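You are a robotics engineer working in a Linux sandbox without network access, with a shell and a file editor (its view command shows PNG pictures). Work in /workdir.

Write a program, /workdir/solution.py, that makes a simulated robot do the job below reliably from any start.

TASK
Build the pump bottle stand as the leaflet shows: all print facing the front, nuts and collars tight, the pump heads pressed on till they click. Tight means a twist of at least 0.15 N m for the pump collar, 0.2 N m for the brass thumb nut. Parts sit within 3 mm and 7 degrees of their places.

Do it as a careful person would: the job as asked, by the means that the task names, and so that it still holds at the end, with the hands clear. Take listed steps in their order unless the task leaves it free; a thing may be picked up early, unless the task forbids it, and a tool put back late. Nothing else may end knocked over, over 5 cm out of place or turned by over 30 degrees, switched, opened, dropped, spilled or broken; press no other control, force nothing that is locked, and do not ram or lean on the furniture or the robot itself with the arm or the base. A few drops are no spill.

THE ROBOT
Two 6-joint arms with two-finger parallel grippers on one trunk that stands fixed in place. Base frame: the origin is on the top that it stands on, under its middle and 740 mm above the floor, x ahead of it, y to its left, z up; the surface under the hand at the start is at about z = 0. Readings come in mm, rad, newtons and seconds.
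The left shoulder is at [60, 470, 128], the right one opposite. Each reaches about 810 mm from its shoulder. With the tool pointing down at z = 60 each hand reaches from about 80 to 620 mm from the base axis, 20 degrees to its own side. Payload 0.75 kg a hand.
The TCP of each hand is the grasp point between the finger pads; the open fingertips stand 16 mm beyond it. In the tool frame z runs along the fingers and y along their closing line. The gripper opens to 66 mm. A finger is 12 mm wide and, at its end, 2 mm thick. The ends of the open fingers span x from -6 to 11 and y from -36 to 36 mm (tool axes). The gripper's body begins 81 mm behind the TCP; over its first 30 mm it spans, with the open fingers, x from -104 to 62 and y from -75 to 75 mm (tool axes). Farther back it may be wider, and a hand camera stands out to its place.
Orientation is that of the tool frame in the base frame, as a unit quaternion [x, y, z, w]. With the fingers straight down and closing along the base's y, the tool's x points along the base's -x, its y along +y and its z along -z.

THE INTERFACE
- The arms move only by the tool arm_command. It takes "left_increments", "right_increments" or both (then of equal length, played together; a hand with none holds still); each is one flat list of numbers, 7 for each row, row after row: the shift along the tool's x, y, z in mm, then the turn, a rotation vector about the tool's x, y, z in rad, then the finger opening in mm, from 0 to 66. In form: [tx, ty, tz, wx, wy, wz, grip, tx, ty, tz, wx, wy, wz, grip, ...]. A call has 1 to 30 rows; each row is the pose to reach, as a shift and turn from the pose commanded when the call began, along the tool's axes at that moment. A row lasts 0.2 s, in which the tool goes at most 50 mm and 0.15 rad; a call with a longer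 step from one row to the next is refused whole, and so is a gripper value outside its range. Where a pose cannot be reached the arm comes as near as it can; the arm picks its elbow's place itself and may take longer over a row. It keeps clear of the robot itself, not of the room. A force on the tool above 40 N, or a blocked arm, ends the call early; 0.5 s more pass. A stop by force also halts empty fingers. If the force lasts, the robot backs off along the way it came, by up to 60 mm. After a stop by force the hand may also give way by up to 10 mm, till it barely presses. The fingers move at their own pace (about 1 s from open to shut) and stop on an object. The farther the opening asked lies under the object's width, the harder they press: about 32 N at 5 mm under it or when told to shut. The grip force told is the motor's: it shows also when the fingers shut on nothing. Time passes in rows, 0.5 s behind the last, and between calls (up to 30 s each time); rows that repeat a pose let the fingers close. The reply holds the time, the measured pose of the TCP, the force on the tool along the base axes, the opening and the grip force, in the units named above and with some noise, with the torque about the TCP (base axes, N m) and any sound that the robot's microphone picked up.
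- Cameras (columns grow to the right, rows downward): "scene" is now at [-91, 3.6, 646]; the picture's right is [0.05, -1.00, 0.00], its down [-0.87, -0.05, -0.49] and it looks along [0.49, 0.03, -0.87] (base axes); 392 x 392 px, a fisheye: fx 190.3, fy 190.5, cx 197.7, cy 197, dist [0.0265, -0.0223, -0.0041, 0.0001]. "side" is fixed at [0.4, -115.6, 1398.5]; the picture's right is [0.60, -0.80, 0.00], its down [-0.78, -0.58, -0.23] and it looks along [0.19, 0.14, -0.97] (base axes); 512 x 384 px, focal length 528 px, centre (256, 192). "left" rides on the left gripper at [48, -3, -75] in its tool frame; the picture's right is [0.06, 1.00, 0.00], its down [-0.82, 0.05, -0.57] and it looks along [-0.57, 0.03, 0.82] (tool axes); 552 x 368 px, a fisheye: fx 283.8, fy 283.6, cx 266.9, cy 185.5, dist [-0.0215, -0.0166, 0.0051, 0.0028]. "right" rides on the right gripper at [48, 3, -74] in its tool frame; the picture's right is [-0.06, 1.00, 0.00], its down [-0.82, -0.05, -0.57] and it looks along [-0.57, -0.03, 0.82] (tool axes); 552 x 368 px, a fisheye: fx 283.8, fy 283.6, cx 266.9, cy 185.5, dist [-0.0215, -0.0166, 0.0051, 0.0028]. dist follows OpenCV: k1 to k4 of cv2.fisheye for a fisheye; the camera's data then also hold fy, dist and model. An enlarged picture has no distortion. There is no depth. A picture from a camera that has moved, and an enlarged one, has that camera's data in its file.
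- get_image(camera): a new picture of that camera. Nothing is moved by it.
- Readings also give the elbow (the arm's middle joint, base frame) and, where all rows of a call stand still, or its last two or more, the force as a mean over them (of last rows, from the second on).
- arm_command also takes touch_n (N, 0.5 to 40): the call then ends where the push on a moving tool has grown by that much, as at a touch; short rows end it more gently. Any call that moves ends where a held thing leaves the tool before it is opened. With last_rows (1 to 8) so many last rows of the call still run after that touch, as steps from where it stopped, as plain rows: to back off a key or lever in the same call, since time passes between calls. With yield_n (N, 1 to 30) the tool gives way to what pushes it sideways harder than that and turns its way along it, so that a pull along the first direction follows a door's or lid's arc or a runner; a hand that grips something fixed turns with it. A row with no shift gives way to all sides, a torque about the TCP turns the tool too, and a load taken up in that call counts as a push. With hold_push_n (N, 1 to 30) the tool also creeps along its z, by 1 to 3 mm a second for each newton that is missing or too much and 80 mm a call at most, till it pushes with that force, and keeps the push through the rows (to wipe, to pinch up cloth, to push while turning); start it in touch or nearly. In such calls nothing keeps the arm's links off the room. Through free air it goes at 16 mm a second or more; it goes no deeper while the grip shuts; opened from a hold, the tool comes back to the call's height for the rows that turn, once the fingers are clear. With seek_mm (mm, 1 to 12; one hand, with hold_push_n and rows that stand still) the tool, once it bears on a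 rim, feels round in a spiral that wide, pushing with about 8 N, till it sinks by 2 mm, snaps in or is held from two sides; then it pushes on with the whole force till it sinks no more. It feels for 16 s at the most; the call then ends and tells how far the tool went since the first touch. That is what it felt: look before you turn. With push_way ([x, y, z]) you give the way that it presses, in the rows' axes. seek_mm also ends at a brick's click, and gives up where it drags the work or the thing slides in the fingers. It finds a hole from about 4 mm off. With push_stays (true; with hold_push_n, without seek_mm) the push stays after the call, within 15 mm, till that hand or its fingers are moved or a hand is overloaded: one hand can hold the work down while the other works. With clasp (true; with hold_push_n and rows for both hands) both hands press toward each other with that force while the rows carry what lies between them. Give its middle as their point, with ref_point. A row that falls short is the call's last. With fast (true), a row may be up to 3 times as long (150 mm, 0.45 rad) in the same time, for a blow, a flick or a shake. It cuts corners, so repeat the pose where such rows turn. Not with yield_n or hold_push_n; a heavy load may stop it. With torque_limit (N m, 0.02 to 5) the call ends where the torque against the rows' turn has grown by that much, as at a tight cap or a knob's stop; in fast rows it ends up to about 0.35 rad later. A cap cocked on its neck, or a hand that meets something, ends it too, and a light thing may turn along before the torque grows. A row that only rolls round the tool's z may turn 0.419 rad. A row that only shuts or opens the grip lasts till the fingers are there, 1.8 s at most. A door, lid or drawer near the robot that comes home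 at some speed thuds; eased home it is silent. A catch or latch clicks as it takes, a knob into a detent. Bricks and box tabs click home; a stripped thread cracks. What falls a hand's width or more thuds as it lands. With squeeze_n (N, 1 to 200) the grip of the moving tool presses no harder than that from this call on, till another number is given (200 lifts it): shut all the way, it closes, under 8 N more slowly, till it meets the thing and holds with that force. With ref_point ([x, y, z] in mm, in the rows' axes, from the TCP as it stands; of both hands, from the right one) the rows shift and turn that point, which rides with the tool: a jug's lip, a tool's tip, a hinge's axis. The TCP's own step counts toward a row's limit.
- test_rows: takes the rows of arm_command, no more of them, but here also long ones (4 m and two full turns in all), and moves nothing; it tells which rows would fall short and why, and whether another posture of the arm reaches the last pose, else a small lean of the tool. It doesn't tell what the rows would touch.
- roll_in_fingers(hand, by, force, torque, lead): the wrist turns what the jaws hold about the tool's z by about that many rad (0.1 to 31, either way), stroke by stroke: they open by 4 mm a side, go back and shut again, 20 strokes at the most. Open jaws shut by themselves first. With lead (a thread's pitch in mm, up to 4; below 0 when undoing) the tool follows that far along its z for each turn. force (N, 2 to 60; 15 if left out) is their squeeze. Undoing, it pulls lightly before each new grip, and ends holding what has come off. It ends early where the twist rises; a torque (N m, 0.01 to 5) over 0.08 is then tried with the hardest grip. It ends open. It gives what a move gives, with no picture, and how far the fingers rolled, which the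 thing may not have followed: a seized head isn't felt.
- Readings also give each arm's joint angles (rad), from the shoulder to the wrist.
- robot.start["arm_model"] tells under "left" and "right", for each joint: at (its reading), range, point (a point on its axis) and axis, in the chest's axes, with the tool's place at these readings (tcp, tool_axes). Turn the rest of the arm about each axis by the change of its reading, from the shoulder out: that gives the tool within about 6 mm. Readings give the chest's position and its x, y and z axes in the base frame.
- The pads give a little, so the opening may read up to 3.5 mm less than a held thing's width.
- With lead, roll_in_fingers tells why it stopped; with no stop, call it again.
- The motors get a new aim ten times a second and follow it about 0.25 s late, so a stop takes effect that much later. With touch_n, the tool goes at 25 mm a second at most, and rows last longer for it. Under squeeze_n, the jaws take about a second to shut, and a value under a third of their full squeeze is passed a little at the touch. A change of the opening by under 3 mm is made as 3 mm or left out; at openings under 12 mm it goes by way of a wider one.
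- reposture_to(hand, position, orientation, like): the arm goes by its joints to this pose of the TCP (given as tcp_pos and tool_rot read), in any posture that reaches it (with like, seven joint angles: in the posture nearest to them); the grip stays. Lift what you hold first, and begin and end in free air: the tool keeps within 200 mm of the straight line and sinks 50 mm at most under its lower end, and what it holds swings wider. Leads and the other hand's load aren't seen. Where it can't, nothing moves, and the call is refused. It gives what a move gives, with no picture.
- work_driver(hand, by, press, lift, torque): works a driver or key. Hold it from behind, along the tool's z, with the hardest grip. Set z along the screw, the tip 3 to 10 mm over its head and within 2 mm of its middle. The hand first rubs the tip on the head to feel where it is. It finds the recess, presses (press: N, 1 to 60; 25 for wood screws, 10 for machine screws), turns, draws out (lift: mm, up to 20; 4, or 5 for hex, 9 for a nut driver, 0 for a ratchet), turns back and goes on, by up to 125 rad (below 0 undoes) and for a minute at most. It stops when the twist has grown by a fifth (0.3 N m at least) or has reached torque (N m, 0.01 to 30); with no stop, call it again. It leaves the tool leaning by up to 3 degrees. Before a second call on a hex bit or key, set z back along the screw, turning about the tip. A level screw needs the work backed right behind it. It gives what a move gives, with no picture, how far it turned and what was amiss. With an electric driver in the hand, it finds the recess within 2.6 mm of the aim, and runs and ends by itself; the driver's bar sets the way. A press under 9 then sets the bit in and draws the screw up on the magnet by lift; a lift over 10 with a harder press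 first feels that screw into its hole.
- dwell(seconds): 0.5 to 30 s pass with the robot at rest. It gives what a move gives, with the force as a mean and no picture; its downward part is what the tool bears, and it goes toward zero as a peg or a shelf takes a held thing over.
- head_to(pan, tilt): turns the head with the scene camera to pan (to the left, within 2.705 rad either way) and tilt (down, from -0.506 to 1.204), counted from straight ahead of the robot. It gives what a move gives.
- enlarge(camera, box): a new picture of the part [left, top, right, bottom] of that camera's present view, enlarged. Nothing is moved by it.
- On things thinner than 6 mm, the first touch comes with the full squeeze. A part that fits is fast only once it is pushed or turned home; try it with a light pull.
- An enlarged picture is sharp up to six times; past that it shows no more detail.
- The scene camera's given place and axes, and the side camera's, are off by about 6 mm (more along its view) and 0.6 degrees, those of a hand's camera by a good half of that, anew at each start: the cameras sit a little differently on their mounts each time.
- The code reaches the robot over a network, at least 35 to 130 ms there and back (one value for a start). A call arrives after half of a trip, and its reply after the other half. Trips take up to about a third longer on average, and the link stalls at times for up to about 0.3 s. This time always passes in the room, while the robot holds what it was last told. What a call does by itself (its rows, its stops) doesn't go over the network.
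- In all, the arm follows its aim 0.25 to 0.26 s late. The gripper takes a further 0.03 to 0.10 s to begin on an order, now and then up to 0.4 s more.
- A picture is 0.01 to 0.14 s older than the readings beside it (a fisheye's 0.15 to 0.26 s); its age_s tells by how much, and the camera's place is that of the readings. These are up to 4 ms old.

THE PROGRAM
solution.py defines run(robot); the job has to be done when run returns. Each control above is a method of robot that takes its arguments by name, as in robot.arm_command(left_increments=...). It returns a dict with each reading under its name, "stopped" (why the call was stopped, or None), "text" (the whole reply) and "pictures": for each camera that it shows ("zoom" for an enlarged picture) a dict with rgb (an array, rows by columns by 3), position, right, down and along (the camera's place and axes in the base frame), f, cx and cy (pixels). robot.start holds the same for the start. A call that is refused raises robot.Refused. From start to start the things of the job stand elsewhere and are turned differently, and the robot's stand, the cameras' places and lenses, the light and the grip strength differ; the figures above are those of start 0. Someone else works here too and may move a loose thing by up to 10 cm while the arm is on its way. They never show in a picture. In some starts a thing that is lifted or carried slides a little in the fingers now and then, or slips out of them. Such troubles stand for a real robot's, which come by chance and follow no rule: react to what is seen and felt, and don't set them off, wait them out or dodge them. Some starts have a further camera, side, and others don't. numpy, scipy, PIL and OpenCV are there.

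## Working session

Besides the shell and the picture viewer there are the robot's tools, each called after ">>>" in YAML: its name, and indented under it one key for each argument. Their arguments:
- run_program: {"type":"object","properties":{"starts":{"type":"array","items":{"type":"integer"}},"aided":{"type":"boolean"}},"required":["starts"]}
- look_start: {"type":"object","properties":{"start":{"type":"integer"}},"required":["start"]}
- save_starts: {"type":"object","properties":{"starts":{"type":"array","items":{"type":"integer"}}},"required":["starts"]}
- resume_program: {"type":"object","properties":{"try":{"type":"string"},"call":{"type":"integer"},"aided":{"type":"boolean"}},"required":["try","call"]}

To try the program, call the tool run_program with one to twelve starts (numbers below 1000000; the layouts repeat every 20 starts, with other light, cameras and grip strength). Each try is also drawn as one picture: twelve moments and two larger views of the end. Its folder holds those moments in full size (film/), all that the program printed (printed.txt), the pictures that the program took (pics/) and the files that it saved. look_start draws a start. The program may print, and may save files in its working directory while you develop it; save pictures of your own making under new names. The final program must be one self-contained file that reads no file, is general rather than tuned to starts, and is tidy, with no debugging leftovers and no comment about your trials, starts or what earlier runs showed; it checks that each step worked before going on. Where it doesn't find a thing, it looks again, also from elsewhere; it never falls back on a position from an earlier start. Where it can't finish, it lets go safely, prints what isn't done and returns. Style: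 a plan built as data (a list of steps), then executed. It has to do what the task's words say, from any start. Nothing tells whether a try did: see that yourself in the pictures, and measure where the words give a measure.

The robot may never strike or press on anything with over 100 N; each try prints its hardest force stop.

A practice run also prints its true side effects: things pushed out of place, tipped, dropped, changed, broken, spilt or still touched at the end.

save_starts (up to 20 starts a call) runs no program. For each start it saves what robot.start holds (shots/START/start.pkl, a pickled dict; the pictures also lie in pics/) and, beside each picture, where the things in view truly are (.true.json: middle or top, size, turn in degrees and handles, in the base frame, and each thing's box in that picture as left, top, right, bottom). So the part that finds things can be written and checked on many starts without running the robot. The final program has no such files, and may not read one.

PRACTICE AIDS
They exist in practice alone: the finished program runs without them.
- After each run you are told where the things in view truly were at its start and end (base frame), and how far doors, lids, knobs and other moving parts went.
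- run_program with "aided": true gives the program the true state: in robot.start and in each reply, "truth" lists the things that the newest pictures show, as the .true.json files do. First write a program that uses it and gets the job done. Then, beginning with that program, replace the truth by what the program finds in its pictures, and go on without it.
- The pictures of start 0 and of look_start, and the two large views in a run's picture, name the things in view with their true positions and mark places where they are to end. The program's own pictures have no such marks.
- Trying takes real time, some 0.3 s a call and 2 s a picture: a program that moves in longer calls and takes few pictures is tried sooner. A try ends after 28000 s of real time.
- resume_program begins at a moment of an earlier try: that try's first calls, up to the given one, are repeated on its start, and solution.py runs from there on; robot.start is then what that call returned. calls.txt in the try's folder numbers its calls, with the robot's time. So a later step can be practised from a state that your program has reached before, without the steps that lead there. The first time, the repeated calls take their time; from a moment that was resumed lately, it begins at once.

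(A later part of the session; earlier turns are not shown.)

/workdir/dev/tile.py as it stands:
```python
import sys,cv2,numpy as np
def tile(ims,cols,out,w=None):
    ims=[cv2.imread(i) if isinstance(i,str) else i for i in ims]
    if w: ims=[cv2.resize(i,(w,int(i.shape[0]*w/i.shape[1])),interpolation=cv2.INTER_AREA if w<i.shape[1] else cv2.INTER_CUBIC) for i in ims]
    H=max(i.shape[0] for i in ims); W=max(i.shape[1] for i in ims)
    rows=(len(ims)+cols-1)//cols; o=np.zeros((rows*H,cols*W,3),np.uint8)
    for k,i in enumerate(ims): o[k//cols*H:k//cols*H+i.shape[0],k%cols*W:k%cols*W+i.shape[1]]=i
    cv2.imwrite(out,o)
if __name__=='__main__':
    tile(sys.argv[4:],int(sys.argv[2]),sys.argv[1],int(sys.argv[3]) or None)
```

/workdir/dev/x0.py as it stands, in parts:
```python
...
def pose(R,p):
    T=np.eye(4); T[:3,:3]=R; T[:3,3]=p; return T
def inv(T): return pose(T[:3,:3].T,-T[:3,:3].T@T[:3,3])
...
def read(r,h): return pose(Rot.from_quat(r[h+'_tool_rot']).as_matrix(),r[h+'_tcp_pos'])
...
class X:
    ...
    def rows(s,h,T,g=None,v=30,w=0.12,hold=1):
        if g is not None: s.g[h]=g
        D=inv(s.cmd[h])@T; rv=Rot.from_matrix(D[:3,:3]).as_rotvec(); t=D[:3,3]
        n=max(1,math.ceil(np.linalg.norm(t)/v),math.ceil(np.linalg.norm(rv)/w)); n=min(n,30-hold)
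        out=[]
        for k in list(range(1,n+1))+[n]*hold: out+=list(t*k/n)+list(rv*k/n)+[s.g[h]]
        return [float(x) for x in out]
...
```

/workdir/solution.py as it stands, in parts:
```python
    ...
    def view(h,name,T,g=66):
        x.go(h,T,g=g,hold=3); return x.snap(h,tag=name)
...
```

View /workdir/pics/t.png

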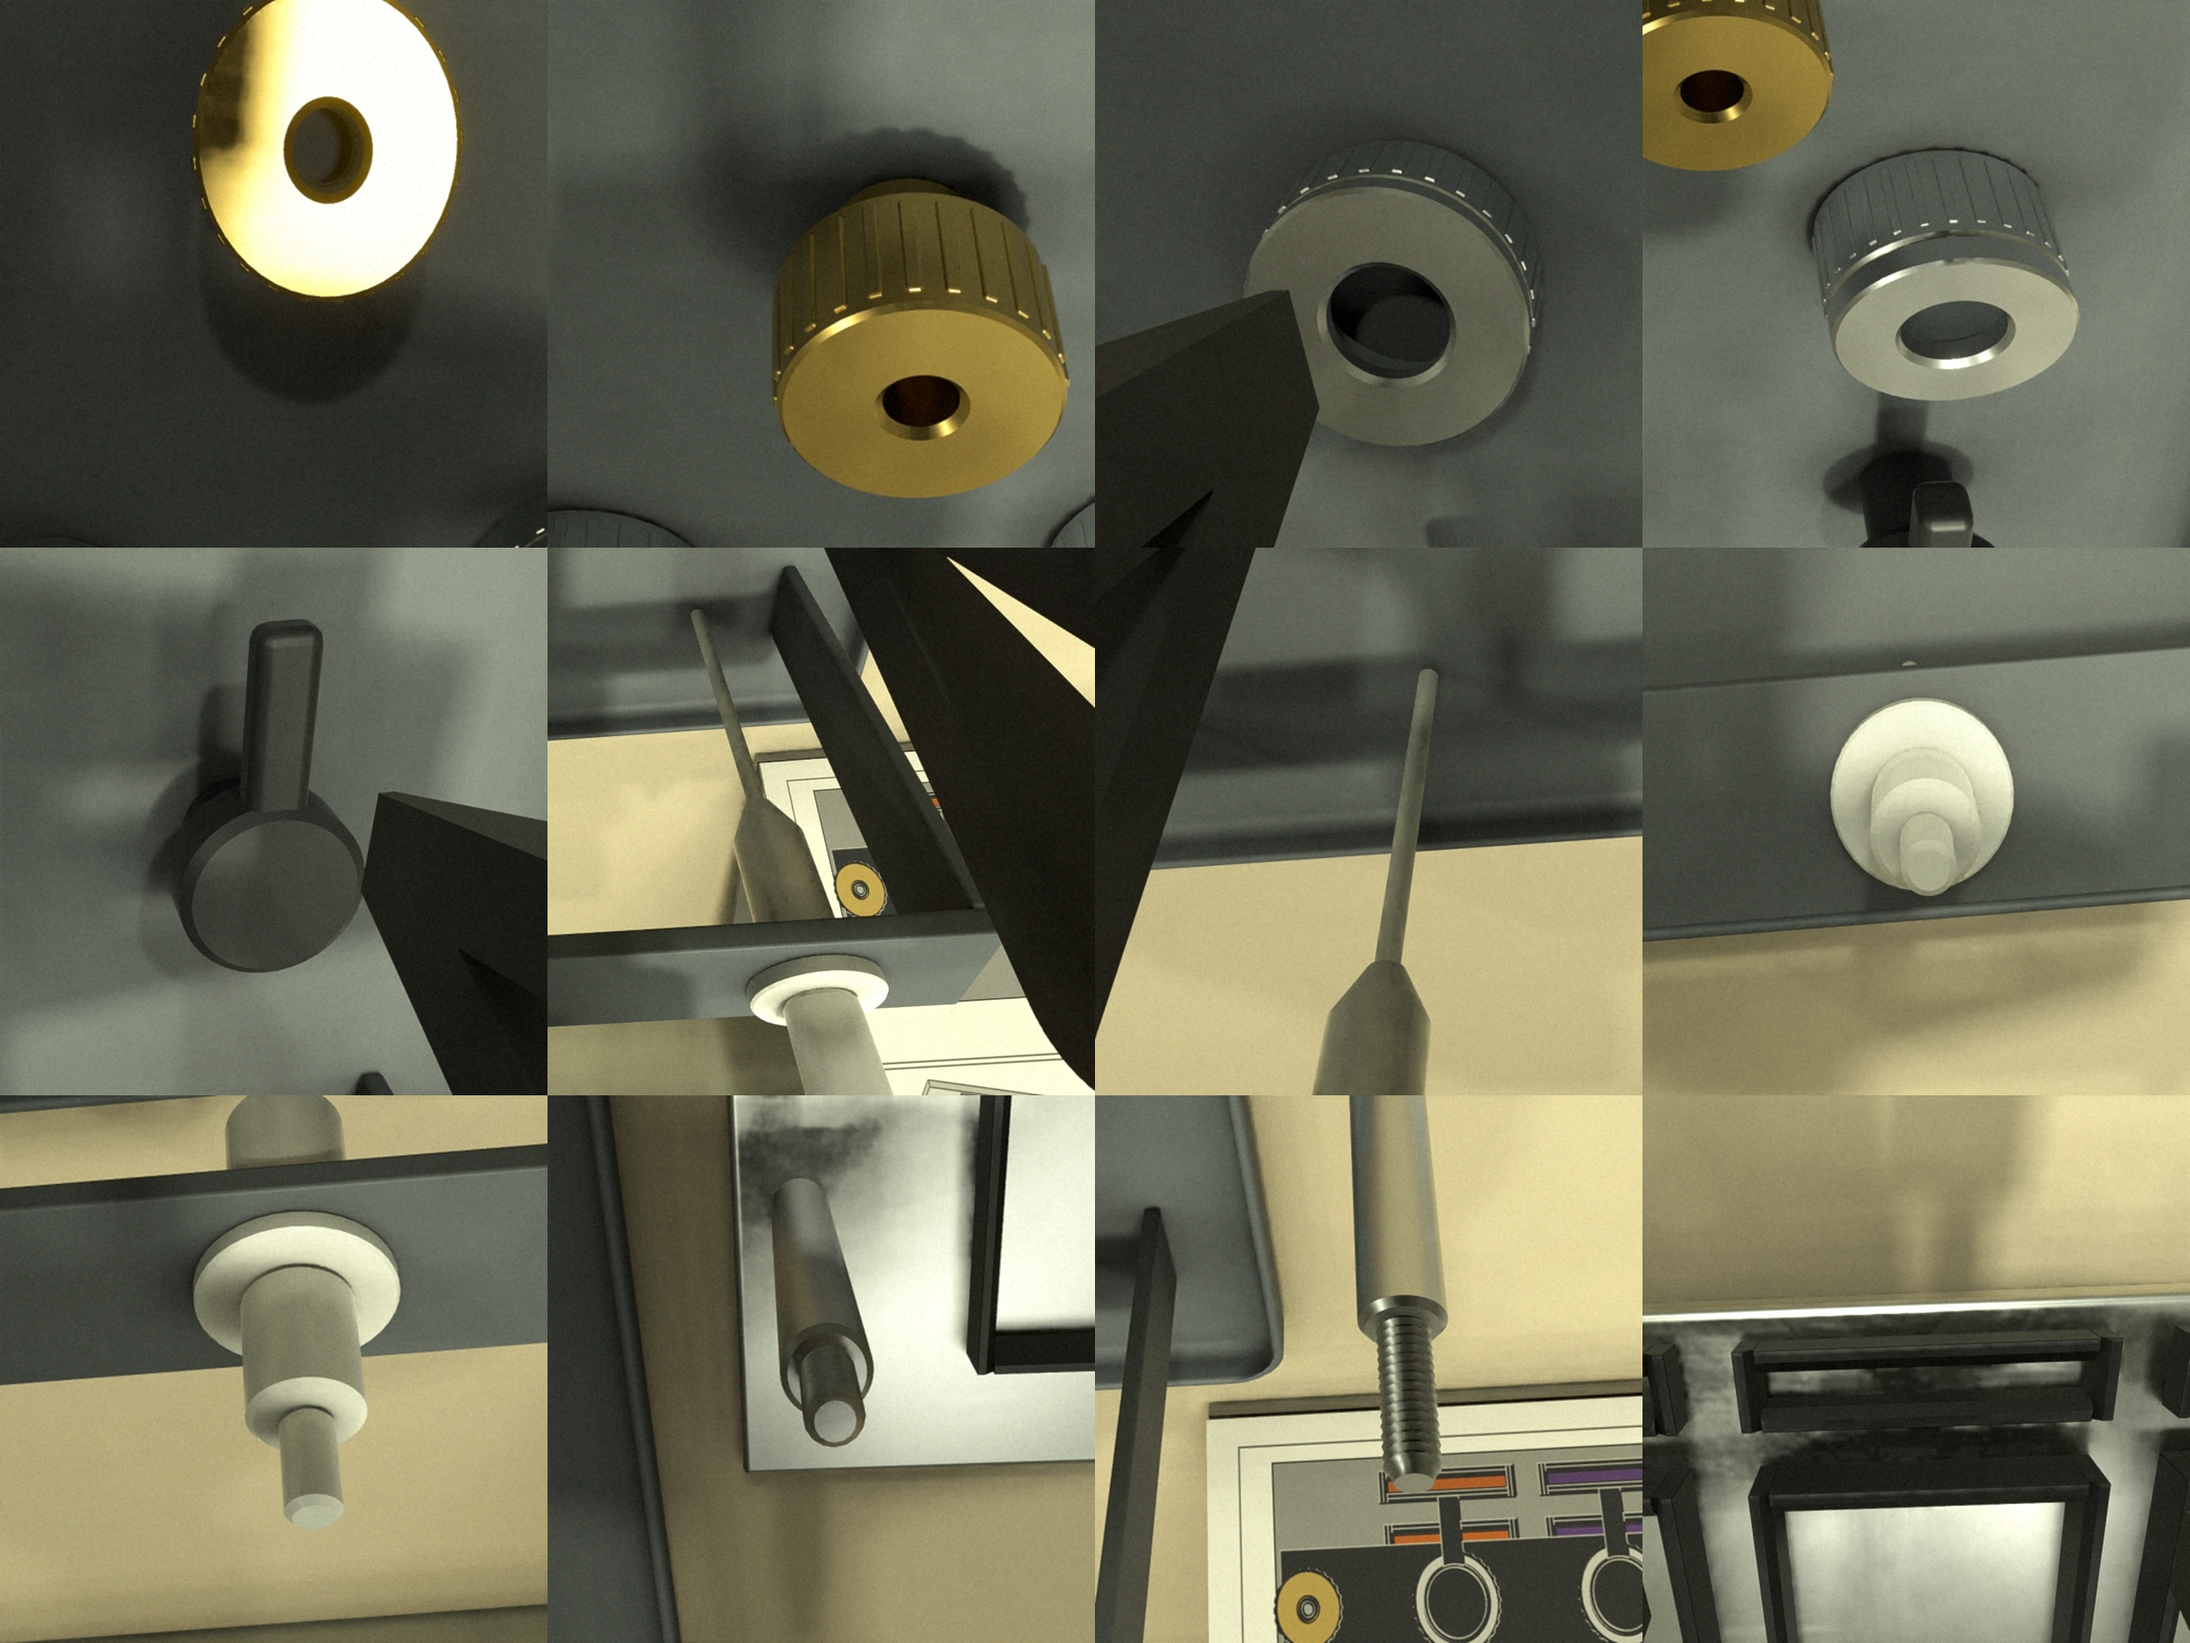

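```bash
cd /workdir/runs/005_start3; python3 ../../dev/tile.py ../../pics/t.png 3 500 grip0.png grip90.png grip-90.png; python3 - <<'E'
import pickle
L=pickle.load(open('log.pkl','rb'))
for i,(n,k,r) in enumerate(L):
    if r.get('stopped'): print(i,n,r['text'][:300], k['cmd']['right'][:3].round(2), L[i-1][1]['cmd']['right'][:3].round(2), r['right_tcp_pos'])
for s in (3,7):
    L=pickle.load(open(f'../005_start{s}/log.pkl','rb')); last=None
    for i,(n,k,r) in enumerate(L):
        for t in r.get('truth',[]):
            if t['name']=='bottle stand' and (t['centre'],t['yaw'])!=last: last=(t['centre'],t['yaw']); print(s,i,n,last,r.get('left_tcp_pos'),r.get('right_tcp_pos'))
E
```

```text
191 arm_command time_s: 278.2
left_tcp_pos: [354.6, 409.9, 251.4]
left_tool_rot: [0.084, 0.995, -0.038, 0.026]
left_wrist_force: [1.0, -1.2, 0.6]
left_mean force: [-0.13, 0.07, -1.16]
left_wrist_torque: [0.0, -0.03, 0.01]
left_grip_width: 65.9
left_grip_force: 0.0
left_joint angles: [0.154, -0.232, 0.0, 1.747, 0.07 [[ -1.   0.   0. 248.]
 [  0.   1.   0.  15.]
 [  0.   0.  -1.  50.]] [[ -1.   0.   0. 248.]
 [  0.   1.   0.  15.]
 [  0.   0.  -1.  80.]] [263.5, -12.9, 40.3]
3 0 start ([258.0, 15.0, 62.0], -86.0) [372.7, 190.8, 216.0] [339.1, -102.4, 214.4]
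3 182 arm_command ([257.0, 12.0, 62.0], -88.0) [354.7, 409.9, 251.3] [224.4, -113.9, 162.8]
7 0 start ([334.0, 21.0, 62.0], -79.0) [372.9, 190.8, 215.0] [331.5, -124.7, 215.2]
7 189 arm_command ([341.0, 22.0, 67.0], -78.0) [347.3, 423.2, 227.7] [324.2, -47.0, 54.1]
7 191 arm_command ([340.0, 21.0, 62.0], -76.0) [347.3, 423.2, 227.7] [323.4, -44.0, 27.4]
7 193 arm_command ([340.0, 18.0, 62.0], -75.0) [347.3, 423.2, 227.7] [322.2, -48.5, 29.4]
7 195 arm_command ([341.0, 17.0, 62.0], -75.0) [347.3, 423.2, 227.7] [323.4, -62.0, 173.7]
```

View /workdir/pics/t.png

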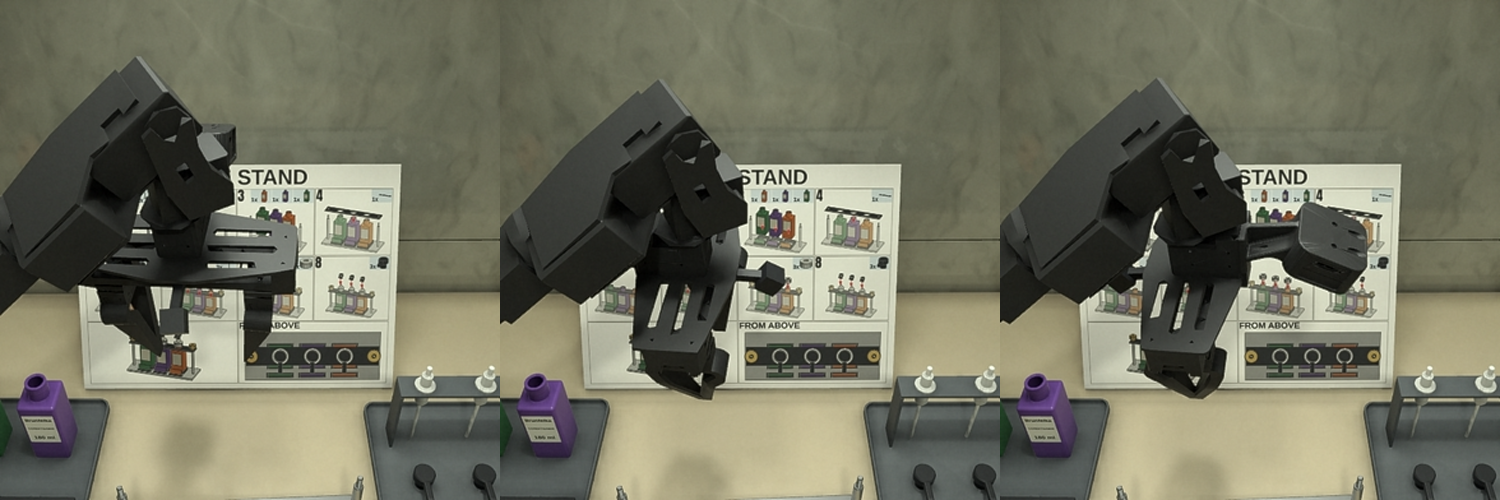

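```bash
cd /workdir; cat > dev/k0.py <<'E'
import pickle,numpy as np,sys
sys.path.insert(0,'/workdir/dev')
from x0 import *
for run in ('005_start3','005_start7'):
    L=pickle.load(open(f'runs/{run}/log.pkl','rb'))
    am=L[0][2]['arm_model']
    def fk(h,q,upto=7):
        m=am[h]; T=np.eye(4)
        for i in range(upto):
            if i==2: continue
            a=np.array(m['axis'][i]); a=a/np.linalg.norm(a); R=Rot.from_rotvec(a*(q[i]-m['at'][i])).as_matrix(); p=np.array(m['point'][i])
            T=T@pose(R,p-R@p)
        return pose(np.eye(3),L[0][2]['chest position'])@T@pose(np.array(m['tool_axes']).T,m['tcp'])
    for h in ('left','right'):
        E=[]
        for n,k,r in L:
            if n=='arm_command' and h+'_increments' in k:
                D=inv(read(r,h))@fk(h,r[h+'_joint angles']); E.append(np.r_[D[:3,3],Rot.from_matrix(D[:3,:3]).as_rotvec()])
        E=np.array(E); print(h,E.mean(0).round(4),E.std(0).round(4))
        print(' zero pose',fk(h,np.zeros(7))[:3].round(3).tolist())
        P=np.array(am[h]['point']); print(' lens',np.linalg.norm(np.diff(P,axis=0),axis=1).round(2),np.linalg.norm(P[-1]-am[h]['tcp']))
    print({tuple(r['chest position']) for n,k,r in L if 'chest position' in r})
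    for n,k,r in L:
        if 'near as' in r['text']: print([l for l in r['text'].split('\n') if 'near as' in l][0][:200])
    # camera mount as given
    for h in ('left','right'):
        M=[];last=None
        for n,k,r in L:
            if h+'_tcp_pos' in r: last=r
            if n=='get_image' and h in r['pictures']:
                p=r['pictures'][h]; C=pose(np.array([p['right'],p['down'],p['along']]).T,p['position']); D=inv(read(last,h))@C
                M.append(np.r_[D[:3,3],D[:3,:3].T.ravel()])
        print(h,np.mean(M,0).round(4),np.std(M,0).round(4)[:4], p['f'],p['fy'],p['cx'],p['cy'],p['dist'])
print([ (n,list(r.keys())) for n,k,r in L if n=='get_image'][0])
E
python3 dev/k0.py
```

```text
left [ 1.113e-01  1.385e-01  3.391e-01 -0.000e+00  1.000e-04  1.000e-04] [0.3056 0.2676 0.3477 0.001  0.0014 0.0012]
 zero pose [[1.0, 0.001, -0.001, 119.429], [-0.001, 1.0, -0.0, 470.114], [0.001, 0.0, 1.0, 927.399]]
 lens [ 48.     0.   305.91 200.   100.03 104.71] 95.00673660325357
right [-3.35e-02  1.45e-01  4.96e-01  0.00e+00  0.00e+00 -1.00e-04] [0.2597 0.2778 0.3129 0.0011 0.0011 0.001 ]
 zero pose [[1.0, -0.001, -0.001, 119.3], [0.001, 1.0, -0.0, -469.907], [0.001, 0.0, 1.0, 927.41]]
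 lens [ 48.     0.   305.86 200.04  99.95 104.81] 95.00763127244043
{(-0.1, 0.1, 127.6)}
left [ 4.83499e+01 -2.74630e+00 -7.49243e+01  6.04000e-02  9.98200e-01
  7.00000e-04 -8.16600e-01  4.98000e-02 -5.75000e-01 -5.74000e-01
  3.42000e-02  8.18200e-01] [0.4237 0.5869 0.1955 0.0008] 283.8 283.6 266.9 185.5 [-0.0215 -0.0166  0.0051  0.0028]
right [ 4.83279e+01  3.04950e+00 -7.54963e+01 -5.89000e-02  9.98200e-01
  4.00000e-04 -8.16900e-01 -4.80000e-02 -5.74800e-01 -5.73700e-01
 -3.42000e-02  8.18300e-01] [0.5374 0.6902 0.304  0.0007] 283.8 283.6 266.9 185.5 [-0.0215 -0.0166  0.0051  0.0028]
left [-0.0169  0.0632  0.0237  0.0001 -0.0001  0.0001] [0.2739 0.2504 0.3458 0.0011 0.001  0.0012]
 zero pose [[1.0, 0.001, -0.001, 119.391], [-0.001, 1.0, -0.0, 470.086], [0.001, 0.0, 1.0, 927.857]]
 lens [ 48.     0.   305.89 200.04  99.95 104.81] 95.00784178161295
right [ 1.048e-01  4.590e-02 -2.260e-02  2.000e-04  1.000e-04 -3.000e-04] [0.2466 0.1966 0.2993 0.0011 0.001  0.0009]
 zero pose [[1.0, -0.001, -0.001, 119.56], [0.001, 1.0, 0.0, -469.965], [0.001, 0.0, 1.0, 927.693]]
 lens [ 48.     0.   305.86 200.02  99.96 104.71] 95.00526301210898
{(0.0, 0.1, 128.0)}
left [ 4.82973e+01 -3.14560e+00 -7.50116e+01  6.05000e-02  9.98200e-01
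 -5.00000e-04 -8.16400e-01  4.92000e-02 -5.75300e-01 -5.74200e-01
  3.52000e-02  8.17900e-01] [0.5509 0.4947 0.395  0.0008] 283.8 283.6 266.9 185.5 [-0.0215 -0.0166  0.0051  0.0028]
right [ 4.83269e+01  2.67230e+00 -7.56649e+01 -5.92000e-02  9.98300e-01
 -2.00000e-04 -8.16400e-01 -4.85000e-02 -5.75500e-01 -5.74500e-01
 -3.39000e-02  8.17800e-01] [0.5261 0.6947 0.24   0.0008] 283.8 283.6 266.9 185.5 [-0.0215 -0.0166  0.0051  0.0028]
('get_image', ['stopped', 'text', 'taken', 'truth', 'pictures'])
```

```bash
cd /workdir; python3 - <<'E'
import pickle,numpy as np
for i in range(0,20,3):
    s=pickle.load(open(f'shots/{i}/start.pkl','rb'))
    print(i,[(c,p['f'],p['cx'],p['cy'],p.get('fy')) for c,p in s['pictures'].items()], s['pictures']['side']['position'])
L=pickle.load(open('runs/005_start7/log.pkl','rb'))
k=0
for n,kk,r in L:
    if n=='enlarge' and k<3: k+=1; print(kk['box'],{a:b for a,b in r['pictures']['zoom'].items() if a!='rgb'})
    if n=='get_image' and k<3: print({a:b for a,b in r['pictures']['left'].items() if a in('position','along')}, r['taken'])
    if n=='arm_command' and k<3: print(r['left_tcp_pos'],r['time_s'])
E
cd runs/005_start7;  python3 - <<'E'
import pickle,sys,cv2
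sys.path.insert(0,'/workdir/dev')
from tile import tile
L=pickle.load(open('log.pkl','rb'))
ims=[cv2.convertScaleAbs(r['pictures']['left']['rgb'][:,:,::-1],alpha=2.5) for n,k,r in L if n=='get_image' and k['tag'] in('f66','f44','f24','f0') and 'left' in r['pictures']]
tile(ims,2,'/workdir/pics/t.png',828)
E
```

```text
0 [('scene', 190.3, 197.7, 197.0, 190.5), ('right', 283.8, 266.9, 185.5, 283.6), ('left', 283.8, 266.9, 185.5, 283.6), ('side', 527.5, 256.0, 192.0, None)] [ 4.0000e-01 -1.1560e+02  1.3985e+03]
3 [('scene', 190.3, 197.7, 197.0, 190.5), ('right', 283.8, 266.9, 185.5, 283.6), ('left', 283.8, 266.9, 185.5, 283.6), ('side', 527.5, 256.0, 192.0, None)] [ -32.2   91.4 1048.4]
6 [('scene', 190.3, 197.7, 197.0, 190.5), ('right', 283.8, 266.9, 185.5, 283.6), ('left', 283.8, 266.9, 185.5, 283.6), ('side', 443.0, 256.0, 192.0, None)] [ -42.5  -97.9 1019.1]
9 [('scene', 190.3, 197.7, 197.0, 190.5), ('right', 283.8, 266.9, 185.5, 283.6), ('left', 283.8, 266.9, 185.5, 283.6), ('side', 403.0, 256.0, 192.0, None)] [  18.7  224.5 1031. ]
12 [('scene', 190.3, 197.7, 197.0, 190.5), ('right', 283.8, 266.9, 185.5, 283.6), ('left', 283.8, 266.9, 185.5, 283.6), ('side', 459.9, 256.0, 192.0, None)] [  92.1 -244.8 1008.4]
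15 [('scene', 190.3, 197.7, 197.0, 190.5), ('right', 283.8, 266.9, 185.5, 283.6), ('left', 283.8, 266.9, 185.5, 283.6), ('side', 523.7, 256.0, 192.0, None)] [ 272.7 -283.9 1369.7]
18 [('scene', 190.3, 197.7, 197.0, 190.5), ('right', 283.8, 266.9, 185.5, 283.6), ('left', 283.8, 266.9, 185.5, 283.6), ('side', 357.8, 256.0, 192.0, None)] [ 323.3 -335.2 1013.9]
[283.6, 348.0, 279.0] 2.2
[282.7, 348.4, 278.7] 5.0
[336.6, 25.4, 231.0] 8.1
[151.1, 204.1, 197.6] 11.0
[151.0, 204.3, 197.4] 13.0
{'position': array([101.8, 200.3, 272.3]), 'along': array([ 0.5766,  0.0443, -0.8158])} 
[138, 46, 414, 322] {'position': array([101.8, 200.3, 272.2]), 'right': array([-0.0601,  0.9982,  0.0117]), 'down': array([0.8147, 0.0423, 0.5782]), 'along': array([ 0.5766,  0.0443, -0.8158]), 'f': 458.3, 'cx': 253.7, 'cy': 279.6, 'age_s': 0.206}
[150.2, 204.3, 197.4] 15.7
{'position': array([101. , 200.3, 272.3]), 'along': array([ 0.5783,  0.0438, -0.8147])} 
[138, 46, 414, 322] {'position': array([101. , 200.4, 272.3]), 'right': array([-0.0598,  0.9981,  0.0112]), 'down': array([0.8136, 0.0422, 0.5798]), 'along': array([ 0.5783,  0.0438, -0.8146]), 'f': 458.3, 'cx': 253.7, 'cy': 279.6, 'age_s': 0.188}
[150.3, 204.4, 197.4] 18.4
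{'position': array([101. , 200.5, 272.2]), 'along': array([ 0.5798,  0.0434, -0.8136])} 
[138, 46, 414, 322] {'position': array([101. , 200.6, 272.2]), 'right': array([-0.0592,  0.9981,  0.0111]), 'down': array([0.8126, 0.0417, 0.5812]), 'along': array([ 0.5798,  0.0434, -0.8136]), 'f': 458.3, 'cx': 253.7, 'cy': 279.6, 'age_s': 0.193}
```

View /workdir/pics/t.png

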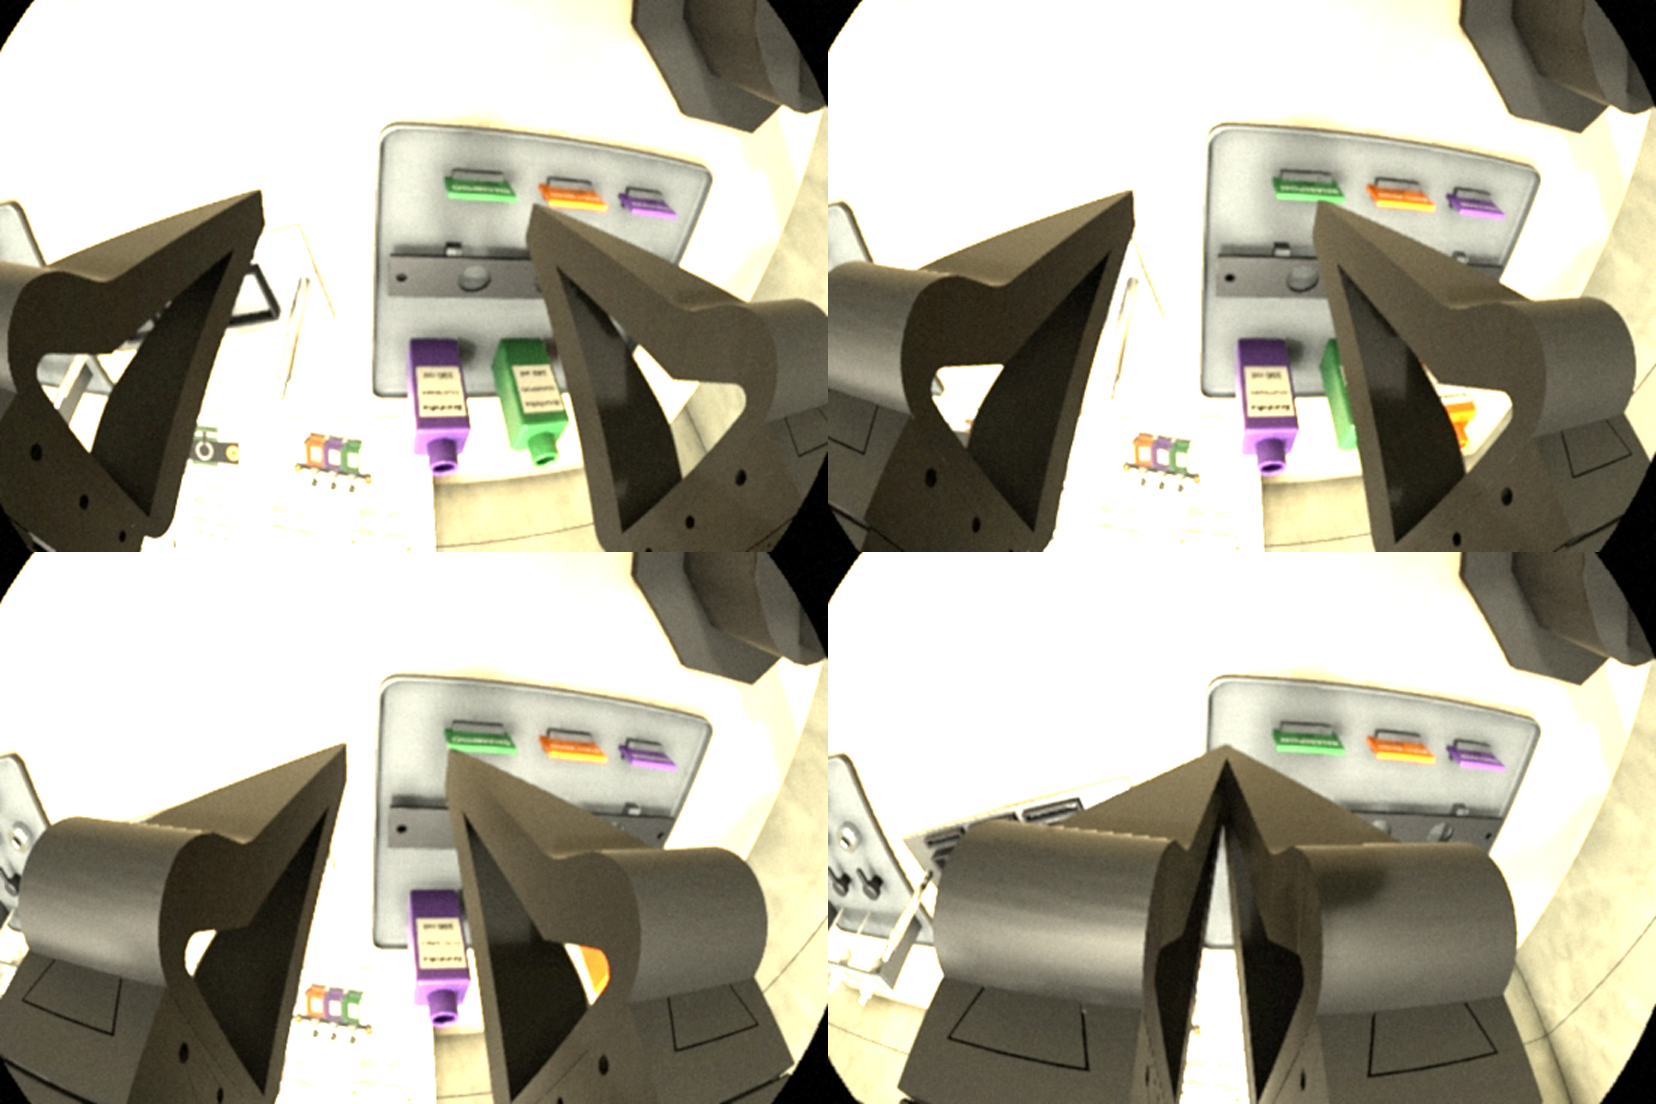

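```bash
cd /workdir; cat > dev/vis0.py <<'E'
import numpy as np, cv2, pickle, math
from scipy.spatial.transform import Rotation as Rot
from x0 import pose,inv,read
X_,Y_,Z_=np.eye(3)
def unit(v): return v/np.maximum(np.linalg.norm(v,axis=-1,keepdims=True),1e-12)
def twist(x): return pose(Rot.from_rotvec(x[3:]).as_matrix(),x[:3])
def log(T): return np.r_[T[:3,3],Rot.from_matrix(T[:3,:3]).as_rotvec()]
def flat(x,y,z,yaw): return pose(Rot.from_euler('z',yaw).as_matrix(),[x,y,z])
def app(T,P): return P@T[:3,:3].T+T[:3,3]
GAMMA=2.2
class View:
    def __init__(s,p):
        s.rgb=p['rgb']; s.f=np.array([p['f'],p.get('fy',p['f'])]); s.c=np.array([p['cx'],p['cy']])-0.5; s.k=p.get('dist')
        u,_,vt=np.linalg.svd(np.array([p['right'],p['down'],p['along']]).T); s.T=pose(u@vt,p['position'])
        s.lin=((s.rgb/255.)**GAMMA).astype(np.float32); s.size=np.array(s.rgb.shape[1::-1])
    def project(s,P):
        if s.k is None: return s.c+s.f*P[...,:2]/np.maximum(P[...,2:],1e-3)
        r=np.maximum(np.linalg.norm(P[...,:2],axis=-1,keepdims=True),1e-9); t=np.arctan2(r,P[...,2:]); t2=np.minimum(t,1.4)**2; k=s.k
        return s.c+s.f*P[...,:2]/r*t*(1+t2*(k[0]+t2*(k[1]+t2*(k[2]+t2*k[3]))))
    def ray(s,uv):
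        m=(np.asarray(uv,float)-s.c)/s.f
        if s.k is None: return unit(np.concatenate([m,np.ones_like(m[...,:1])],-1))
        d=np.maximum(np.linalg.norm(m,axis=-1,keepdims=True),1e-9); t=d.copy(); k=s.k
        for _ in range(8): t2=t*t; t=d/(1+t2*(k[0]+t2*(k[1]+t2*(k[2]+t2*k[3]))))
        return np.concatenate([m/d*np.sin(t),np.cos(t)],-1)
    def inside(s,uv,m=3):
        ok=np.all((uv>m)&(uv<s.size-1-m),-1)
        if s.k is not None: ok&=np.linalg.norm((uv-s.c)/s.f,axis=-1)<(1.0 if s.size[0]>400 else 1.0)
        return ok
    def edges(s,uv,n,R,K=3):
        st=np.arange(-R-1.5,R+1.51,0.5); a=np.arange(-1.5,1.6,1.0); t=n[:,::-1]*[1,-1]
        G=(uv[:,None,None]+st[None,:,None,None]*n[:,None,None]+a[None,None,:,None]*t[:,None,None]).astype(np.float32).reshape(len(uv),-1,2)
        pr=cv2.remap(s.lin,G[...,0],G[...,1],cv2.INTER_LINEAR,borderMode=cv2.BORDER_REPLICATE).reshape(len(uv),len(st),len(a),3).mean(2)
        g=pr[:,4:]-pr[:,:-4]+pr[:,3:-1]-pr[:,1:-3]; lev=(pr[:,4:]+pr[:,:-4])/2; st=st[2:-2]
        wc=1/(pr.mean(1,keepdims=True)*.5+pr.mean((1,2),keepdims=True)[...]*.5+0.01)
        mag=np.linalg.norm(g*wc,axis=2); rel=np.linalg.norm(g/(lev+0.015),axis=2)/3
        pk=(mag[:,1:-1]>=mag[:,:-2])&(mag[:,1:-1]>mag[:,2:])
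        off=0.5*(mag[:,:-2]-mag[:,2:])/np.minimum(mag[:,:-2]-2*mag[:,1:-1]+mag[:,2:],-1e-9)
        pos=st[1:-1]+0.5*np.clip(off,-1,1)
        return pos,rel[:,1:-1]*pk,np.sign(g.sum(2))[:,1:-1]
class Shape:
    def __init__(s,step=4): s.rows=[]; s.boxes=[]; s.cyls=[]; s.step=step; s.tags=[]
    def add(s,P,T,n1,n2,r,tone,crease,tag):
        n=len(P); b=lambda v,k:np.broadcast_to(np.asarray(v,float),(n,k))
        s.rows.append(np.hstack([P,b(T,3),b(n1,3),b(n2,3),b(r,1),b(tone,1),b(crease,1)])); s.tags+= [tag]*n
    def line(s,a,b,n1,n2,r=0,tone=0,crease=0,tag='',n=None):
        a,b=np.array(a,float),np.array(b,float); n=n or max(1,round(np.linalg.norm(b-a)/s.step))
        s.add(a+(b-a)*((np.arange(n)+.5)/n)[:,None],unit(b-a),n1,n2,r,tone,crease,tag)
    def ring(s,c,R,n1,n2,r=0,tone=0,crease=0,tag='',n=None):
        n=n or max(16,round(2*np.pi*R/s.step*1.5)); a=np.arange(n)*2*np.pi/n; e=np.c_[np.cos(a),np.sin(a),0*a]
        s.add(np.array(c)+R*e,np.cross(Z_,e),unit(n1[0]*e+n1[1]*Z_),unit(n2[0]*e+n2[1]*Z_),r,tone,crease,tag)
    def rod(s,x,y,R,z0,z1,tone=0,tag='',n=None):
        for sg in (1,-1): s.line([x,y,z0],[x,y,z1],[0,0,0],[0,0,sg],R,tone,0,tag,n)
    def done(s):
        s.E=np.vstack(s.rows); s.tags=np.array(s.tags); return s
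    def outline(s,eye):
        E=s.E; P,T,n1,n2,r=E[:,:3],E[:,3:6],E[:,6:9],E[:,9:12],E[:,12:13]
        v=eye-P; d=np.linalg.norm(v,axis=1,keepdims=True); v=v/d; n=unit(np.cross(T,v))
        rod=~n1.any(1); s1=(n1*v).sum(1); s2=(n2*v).sum(1)
        sil=(s1>0)!=(s2>0); both=(s1>0.03)&(s2>0.03)&(E[:,14]>0)
        sg=np.where(rod,n2[:,2],np.sign((n*np.where(sil[:,None],n1+n2,n2-n1)).sum(1))); n=n*sg[:,None]
        vp=unit(v-T*(T*v).sum(1,keepdims=True)); k=np.clip(r/np.linalg.norm(np.cross(T,eye-P),axis=1,keepdims=True),0,.9)
        Q=P+r*np.where((sil|rod)[:,None],n*np.sqrt(1-k*k)+vp*k,unit(n1+n2+1e-9))
        return Q,T,n,sil|rod|both,np.where(sil|rod,E[:,13],0)
    def hides(s,eye,P,eps=0.35):
        d=P-eye; hid=np.zeros(len(P),bool); top=1-0.8/np.linalg.norm(d,axis=1)
        with np.errstate(all='ignore'):
            for lo,hi in s.boxes:
                a=(np.array(lo)+eps-eye)/d; b=(np.array(hi)-eps-eye)/d
                t0=np.minimum(a,b).max(1); t1=np.maximum(a,b).min(1); hid|=(t0<t1)&(t0<top)&(t1>0)
            for x,y,R,z0,z1 in s.cyls:
                o=eye[:2]-[x,y]; A=(d[:,:2]**2).sum(1); B=d[:,:2]@o; D=np.sqrt(B*B-A*(o@o-(R-eps)**2))
                a=(z0+eps-eye[2])/d[:,2]; b=(z1-eps-eye[2])/d[:,2]
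                t0=np.maximum((-B-D)/A,np.minimum(a,b)); t1=np.minimum((-B+D)/A,np.maximum(a,b)); hid|=(t0<t1)&(t0<top)&(t1>0)
        return hid
    def rim(s,x,y,z,a,b,r=0,tone=0,crease=0,tag='',up=1,inward=False,cut=0,n=(None,None)):
        k=-1 if inward else 1
        for sg in (1,-1):
            s.line([x-a+cut,y+sg*b,z],[x+a-cut,y+sg*b,z],up*Z_,k*sg*Y_,r,tone,crease,tag,n[0])
            s.line([x+sg*a,y-b+cut,z],[x+sg*a,y+b-cut,z],up*Z_,k*sg*X_,r,tone,crease,tag,n[1])
STAND=dict(a=130,b=48,zp=6,pitch=62,py=0,po=26,pi=23,pz=18,sy=-37,sa=27,sb=5.5,sz=14,px=117,pr=5,pzs=106,pzt=124,ptr=2.0,pty=0)
def stand(d):
    s=Shape(); n=(40,14)
    s.rim(0,0,d['zp']-.5,d['a']-.5,d['b']-.5,r=.5,tag='plate',n=n,cut=2)
    s.rim(0,0,.5,d['a']-.5,d['b']-.5,r=.5,up=-1,tag='foot',n=n,cut=2)
    s.boxes.append(([-d['a'],-d['b'],0],[d['a'],d['b'],d['zp']]))
    for x in (-d['pitch'],0,d['pitch']):
        for y,a,b,z,t,tag,n in ((d['py'],d['po'],d['po'],d['pz'],d['po']-d['pi'],'pocket',(10,10)),(d['sy'],d['sa'],d['sb'],d['sz'],3,'slot',(10,2))):
            s.rim(x,y,z,a,b,tone=-1,tag=tag,n=n,cut=2)
            for sg in (1,-1):
                s.boxes.append(([x-a,y+sg*(b-t/2)-t/2,d['zp']],[x+a,y+sg*(b-t/2)+t/2,z-1]))
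                s.boxes.append(([x+sg*(a-t/2)-t/2,y-b,d['zp']],[x+sg*(a-t/2)+t/2,y+b,z-1]))
        s.rim(x,d['py'],d['pz']-d.get('ch',2),d['pi'],d['pi'],tone=-1,inward=True,tag='inner',n=(10,10),cut=3)
    for x in (-d['px'],d['px']):
        s.rod(x,d['pty'],d['pr'],20,d['pzs']-3,tag='post',n=16); s.cyls+=[(x,d['pty'],d['pr'],0,d['pzs']),(x,d['pty'],2.9,0,d['pzt']-1.5)]
        s.rod(x,d['pty'],2.85,d['pzs']+3,d['pzt']-3,tag='stud',n=4)
        s.ring([x,d['pty'],d['pzt']],d['ptr'],(0,1),(1,1),crease=1,tag='tip')
    return s.done()
def finger_mask(view,uv):
    """pixels on or near the dark fingers"""
    if not hasattr(view,'fm'):
        g=cv2.GaussianBlur(view.rgb.max(2),(0,0),1); m=(g<60).astype(np.uint8)
        m=cv2.morphologyEx(m,cv2.MORPH_OPEN,np.ones((11,11),np.uint8)); m[:105]=0
        k,lab=cv2.connectedComponents(m); keep=np.unique(np.r_[lab[-1],lab[200:,8],lab[200:,-8]]); m=np.isin(lab,keep[keep>0]).astype(np.uint8)
        view.fm=cv2.dilate(m,np.ones((13,13),np.uint8))>0 if view.k is not None else m>1
    i=np.clip(np.round(uv).astype(int),0,view.size-1); return view.fm[i[:,1],i[:,0]]
def samples(view,shape,CO,mask=True):
    """CO: object in camera"""
    eye=inv(CO)[:3,3]; Q,T,n,ok,tone=shape.outline(eye); Pc=app(CO,Q); uv=view.project(Pc)
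    ok=ok&view.inside(uv)&(Pc[:,2]>1); i=np.flatnonzero(ok); i=i[~shape.hides(eye,Q[i])]
    if mask: i=i[~finger_mask(view,uv[i])]
    t=unit(view.project(app(CO,Q[i]+.1*T[i]))-uv[i]); m=t[:,::-1]*[1,-1]
    m*=np.sign((m*(view.project(app(CO,Q[i]+.1*n[i]))-uv[i])).sum(1))[:,None]
    return i,Q[i],uv[i],m,tone[i]
def strength(rel,sg,tone): 
    return np.clip((rel-0.06)/0.3,0,1)*((tone[:,None]==0)|(sg*tone[:,None]<0))
def assoc(pos,st,shift,sig):
    d=pos-shift[:,None]; w=st*np.exp(-.5*(d/sig)**2); W=w.sum(1); return (w*d).sum(1)/np.maximum(W,1e-9),W/(W+0.25)
def coarse(view,shape,CO,R=30,mask=True):
    i,Q,uv,m,tone=samples(view,shape,CO,mask); pos,rel,sg=view.edges(uv,m,R*1.5); st=strength(rel,sg,tone)
    st=cv2.GaussianBlur(st,(15,1),3); g=np.arange(-R,R+1,1.5); S=np.stack(np.meshgrid(g,g),-1).reshape(-1,2); best=(-1,)
    c=uv.mean(0); rot=((uv-c)[:,::-1]*[-1,1]*m).sum(1)
    for a in np.arange(-.09,.091,.015):
        k=np.clip(np.round((S@m.T+a*rot)*2+st.shape[1]//2).astype(int),0,st.shape[1]-1); sc=st[np.arange(len(uv)),k].mean(1)
        if sc.max()>best[0]: best=(sc.max(),S[sc.argmax()],a)
    uv2=uv+best[1]+best[2]*(uv-c)[:,::-1]*[-1,1]; r,_=Rot.align_vectors(view.ray(uv2),view.ray(uv))
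    return pose(r.as_matrix(),[0,0,0])@CO
def jac(view,Pc,m):
    J=np.stack([(m*(view.project(Pc+e*.01)-view.project(Pc))).sum(1)/.01 for e in np.eye(3)],1)
    return np.hstack([J,np.cross(Pc,J)])
def fit(view,shape,CO,sched=((8,4),(6,2.5),(4,1.5),(3,1),(3,.7)),prior=(15,.1),mask=True):
    CO0=CO; L=np.diag([prior[0]**-2]*3+[prior[1]**-2]*3)
    for R,sig in sched:
        i,Q,uv,m,tone=samples(view,shape,CO,mask)
        if len(i)<10: return CO,None,None
        pos,rel,sg=view.edges(uv,m,R); st=strength(rel,sg,tone); J=jac(view,app(CO,Q),m)
        for it in range(5):
            sh=(m*(view.project(app(CO,Q))-uv)).sum(1); d,w=assoc(pos,st,sh,sig)
            H=J.T@(J*w[:,None])/sig**2; CO=twist(np.linalg.solve(H+L,J.T@(w*d)/sig**2-L@log(CO@inv(CO0))))@CO
    return CO,H,(i,Q,uv,m,d,w)
def draw(view,shape,CO,res=None,sc=2,mask=True,gain=1,im=None):
    if im is None: im=cv2.resize(cv2.convertScaleAbs(view.rgb[:,:,::-1],alpha=gain),None,fx=sc,fy=sc,interpolation=cv2.INTER_CUBIC)
    i,Q,uv,m,tone=samples(view,shape,CO,mask); w=np.ones(len(uv))
    if res is not None: uv,w=res[2],res[5]
    for p,k in zip(uv,w): cv2.circle(im,tuple(np.round(((p+.5)*sc-.5)*16).astype(int)),16,(0,255,0) if k>.4 else (0,0,255),-1,cv2.LINE_AA,4)
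    return im
def load(run):
    L=pickle.load(open(f'/workdir/runs/{run}/log.pkl','rb')); out=[]; last=None; tr=None
    for idx,(n,k,r) in enumerate(L):
        if 'left_tcp_pos' in r: last=r
        for t in r.get('truth',[]):
            if t['name']=='bottle stand': tr=t
        if n in('get_image','enlarge'): out.append(dict(idx=idx,hand=k['camera'],tag=k['tag'],pic=list(r['pictures'].values())[0],r=last,truth=tr,zoom=n=='enlarge'))
    return out
E
cat > dev/f1.py <<'E'
from vis0 import *
from tile import tile
S=stand(STAND); ims=[]
D=[d for d in load('005_start7') if d['tag'] in('roll','rand','low') and d['idx']<185]
for d in D[::8]:
    v=View(d['pic']); t=d['truth']; O=flat(*t['centre'][:2],0,np.radians(t['yaw'])); CO=inv(v.T)@O
    CO=coarse(v,S,CO); CO,H,res=fit(v,S,CO)
    print(d['idx'],d['hand'],(log(O@inv(CO)@inv(v.T))*[0,0,0,57,57,57]).round(1)[3:],(app(O@inv(CO),np.zeros(3))-v.T[:3,3]).round(1),len(res[0]),res[5].mean().round(2))
    ims.append(draw(v,S,CO,res,sc=1))
tile(ims[:9],3,'/workdir/pics/t.png')
E
cd dev; time python3 f1.py
```

```text
22 left [ 2.  -2.  -3.3] [-0.4  1.1 -3.7] 319 0.59
38 left [ 2.  -2.1 -3.3] [-0.3  0.8 -3.8] 320 0.6
54 left [ 1.5 -2.4 -2.6] [-2.7  2.5 -0.4] 202 0.67
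70 left [ 2.  -2.6 -2.7] [-2.3 -0.2 -4.8] 344 0.65
86 left [ 1.8 -2.2 -3.3] [ 3.2  3.9 -3.3] 283 0.65
123 right [-1.3  1.8 -1.5] [ 5.9 -2.7 -7.2] 300 0.63
139 right [-1.2  2.3 -1.8] [ 5.4 -9.9 -7.8] 188 0.67
155 right [-2.4  1.7 -2.1] [ 2.6  2.4 -0.2] 399 0.69
171 right [-1.2  2.3 -2. ] [ 2.   0.5 -5.3] 346 0.65
real	0m1.442s
user	0m2.386s
sys	0m0.131s
```

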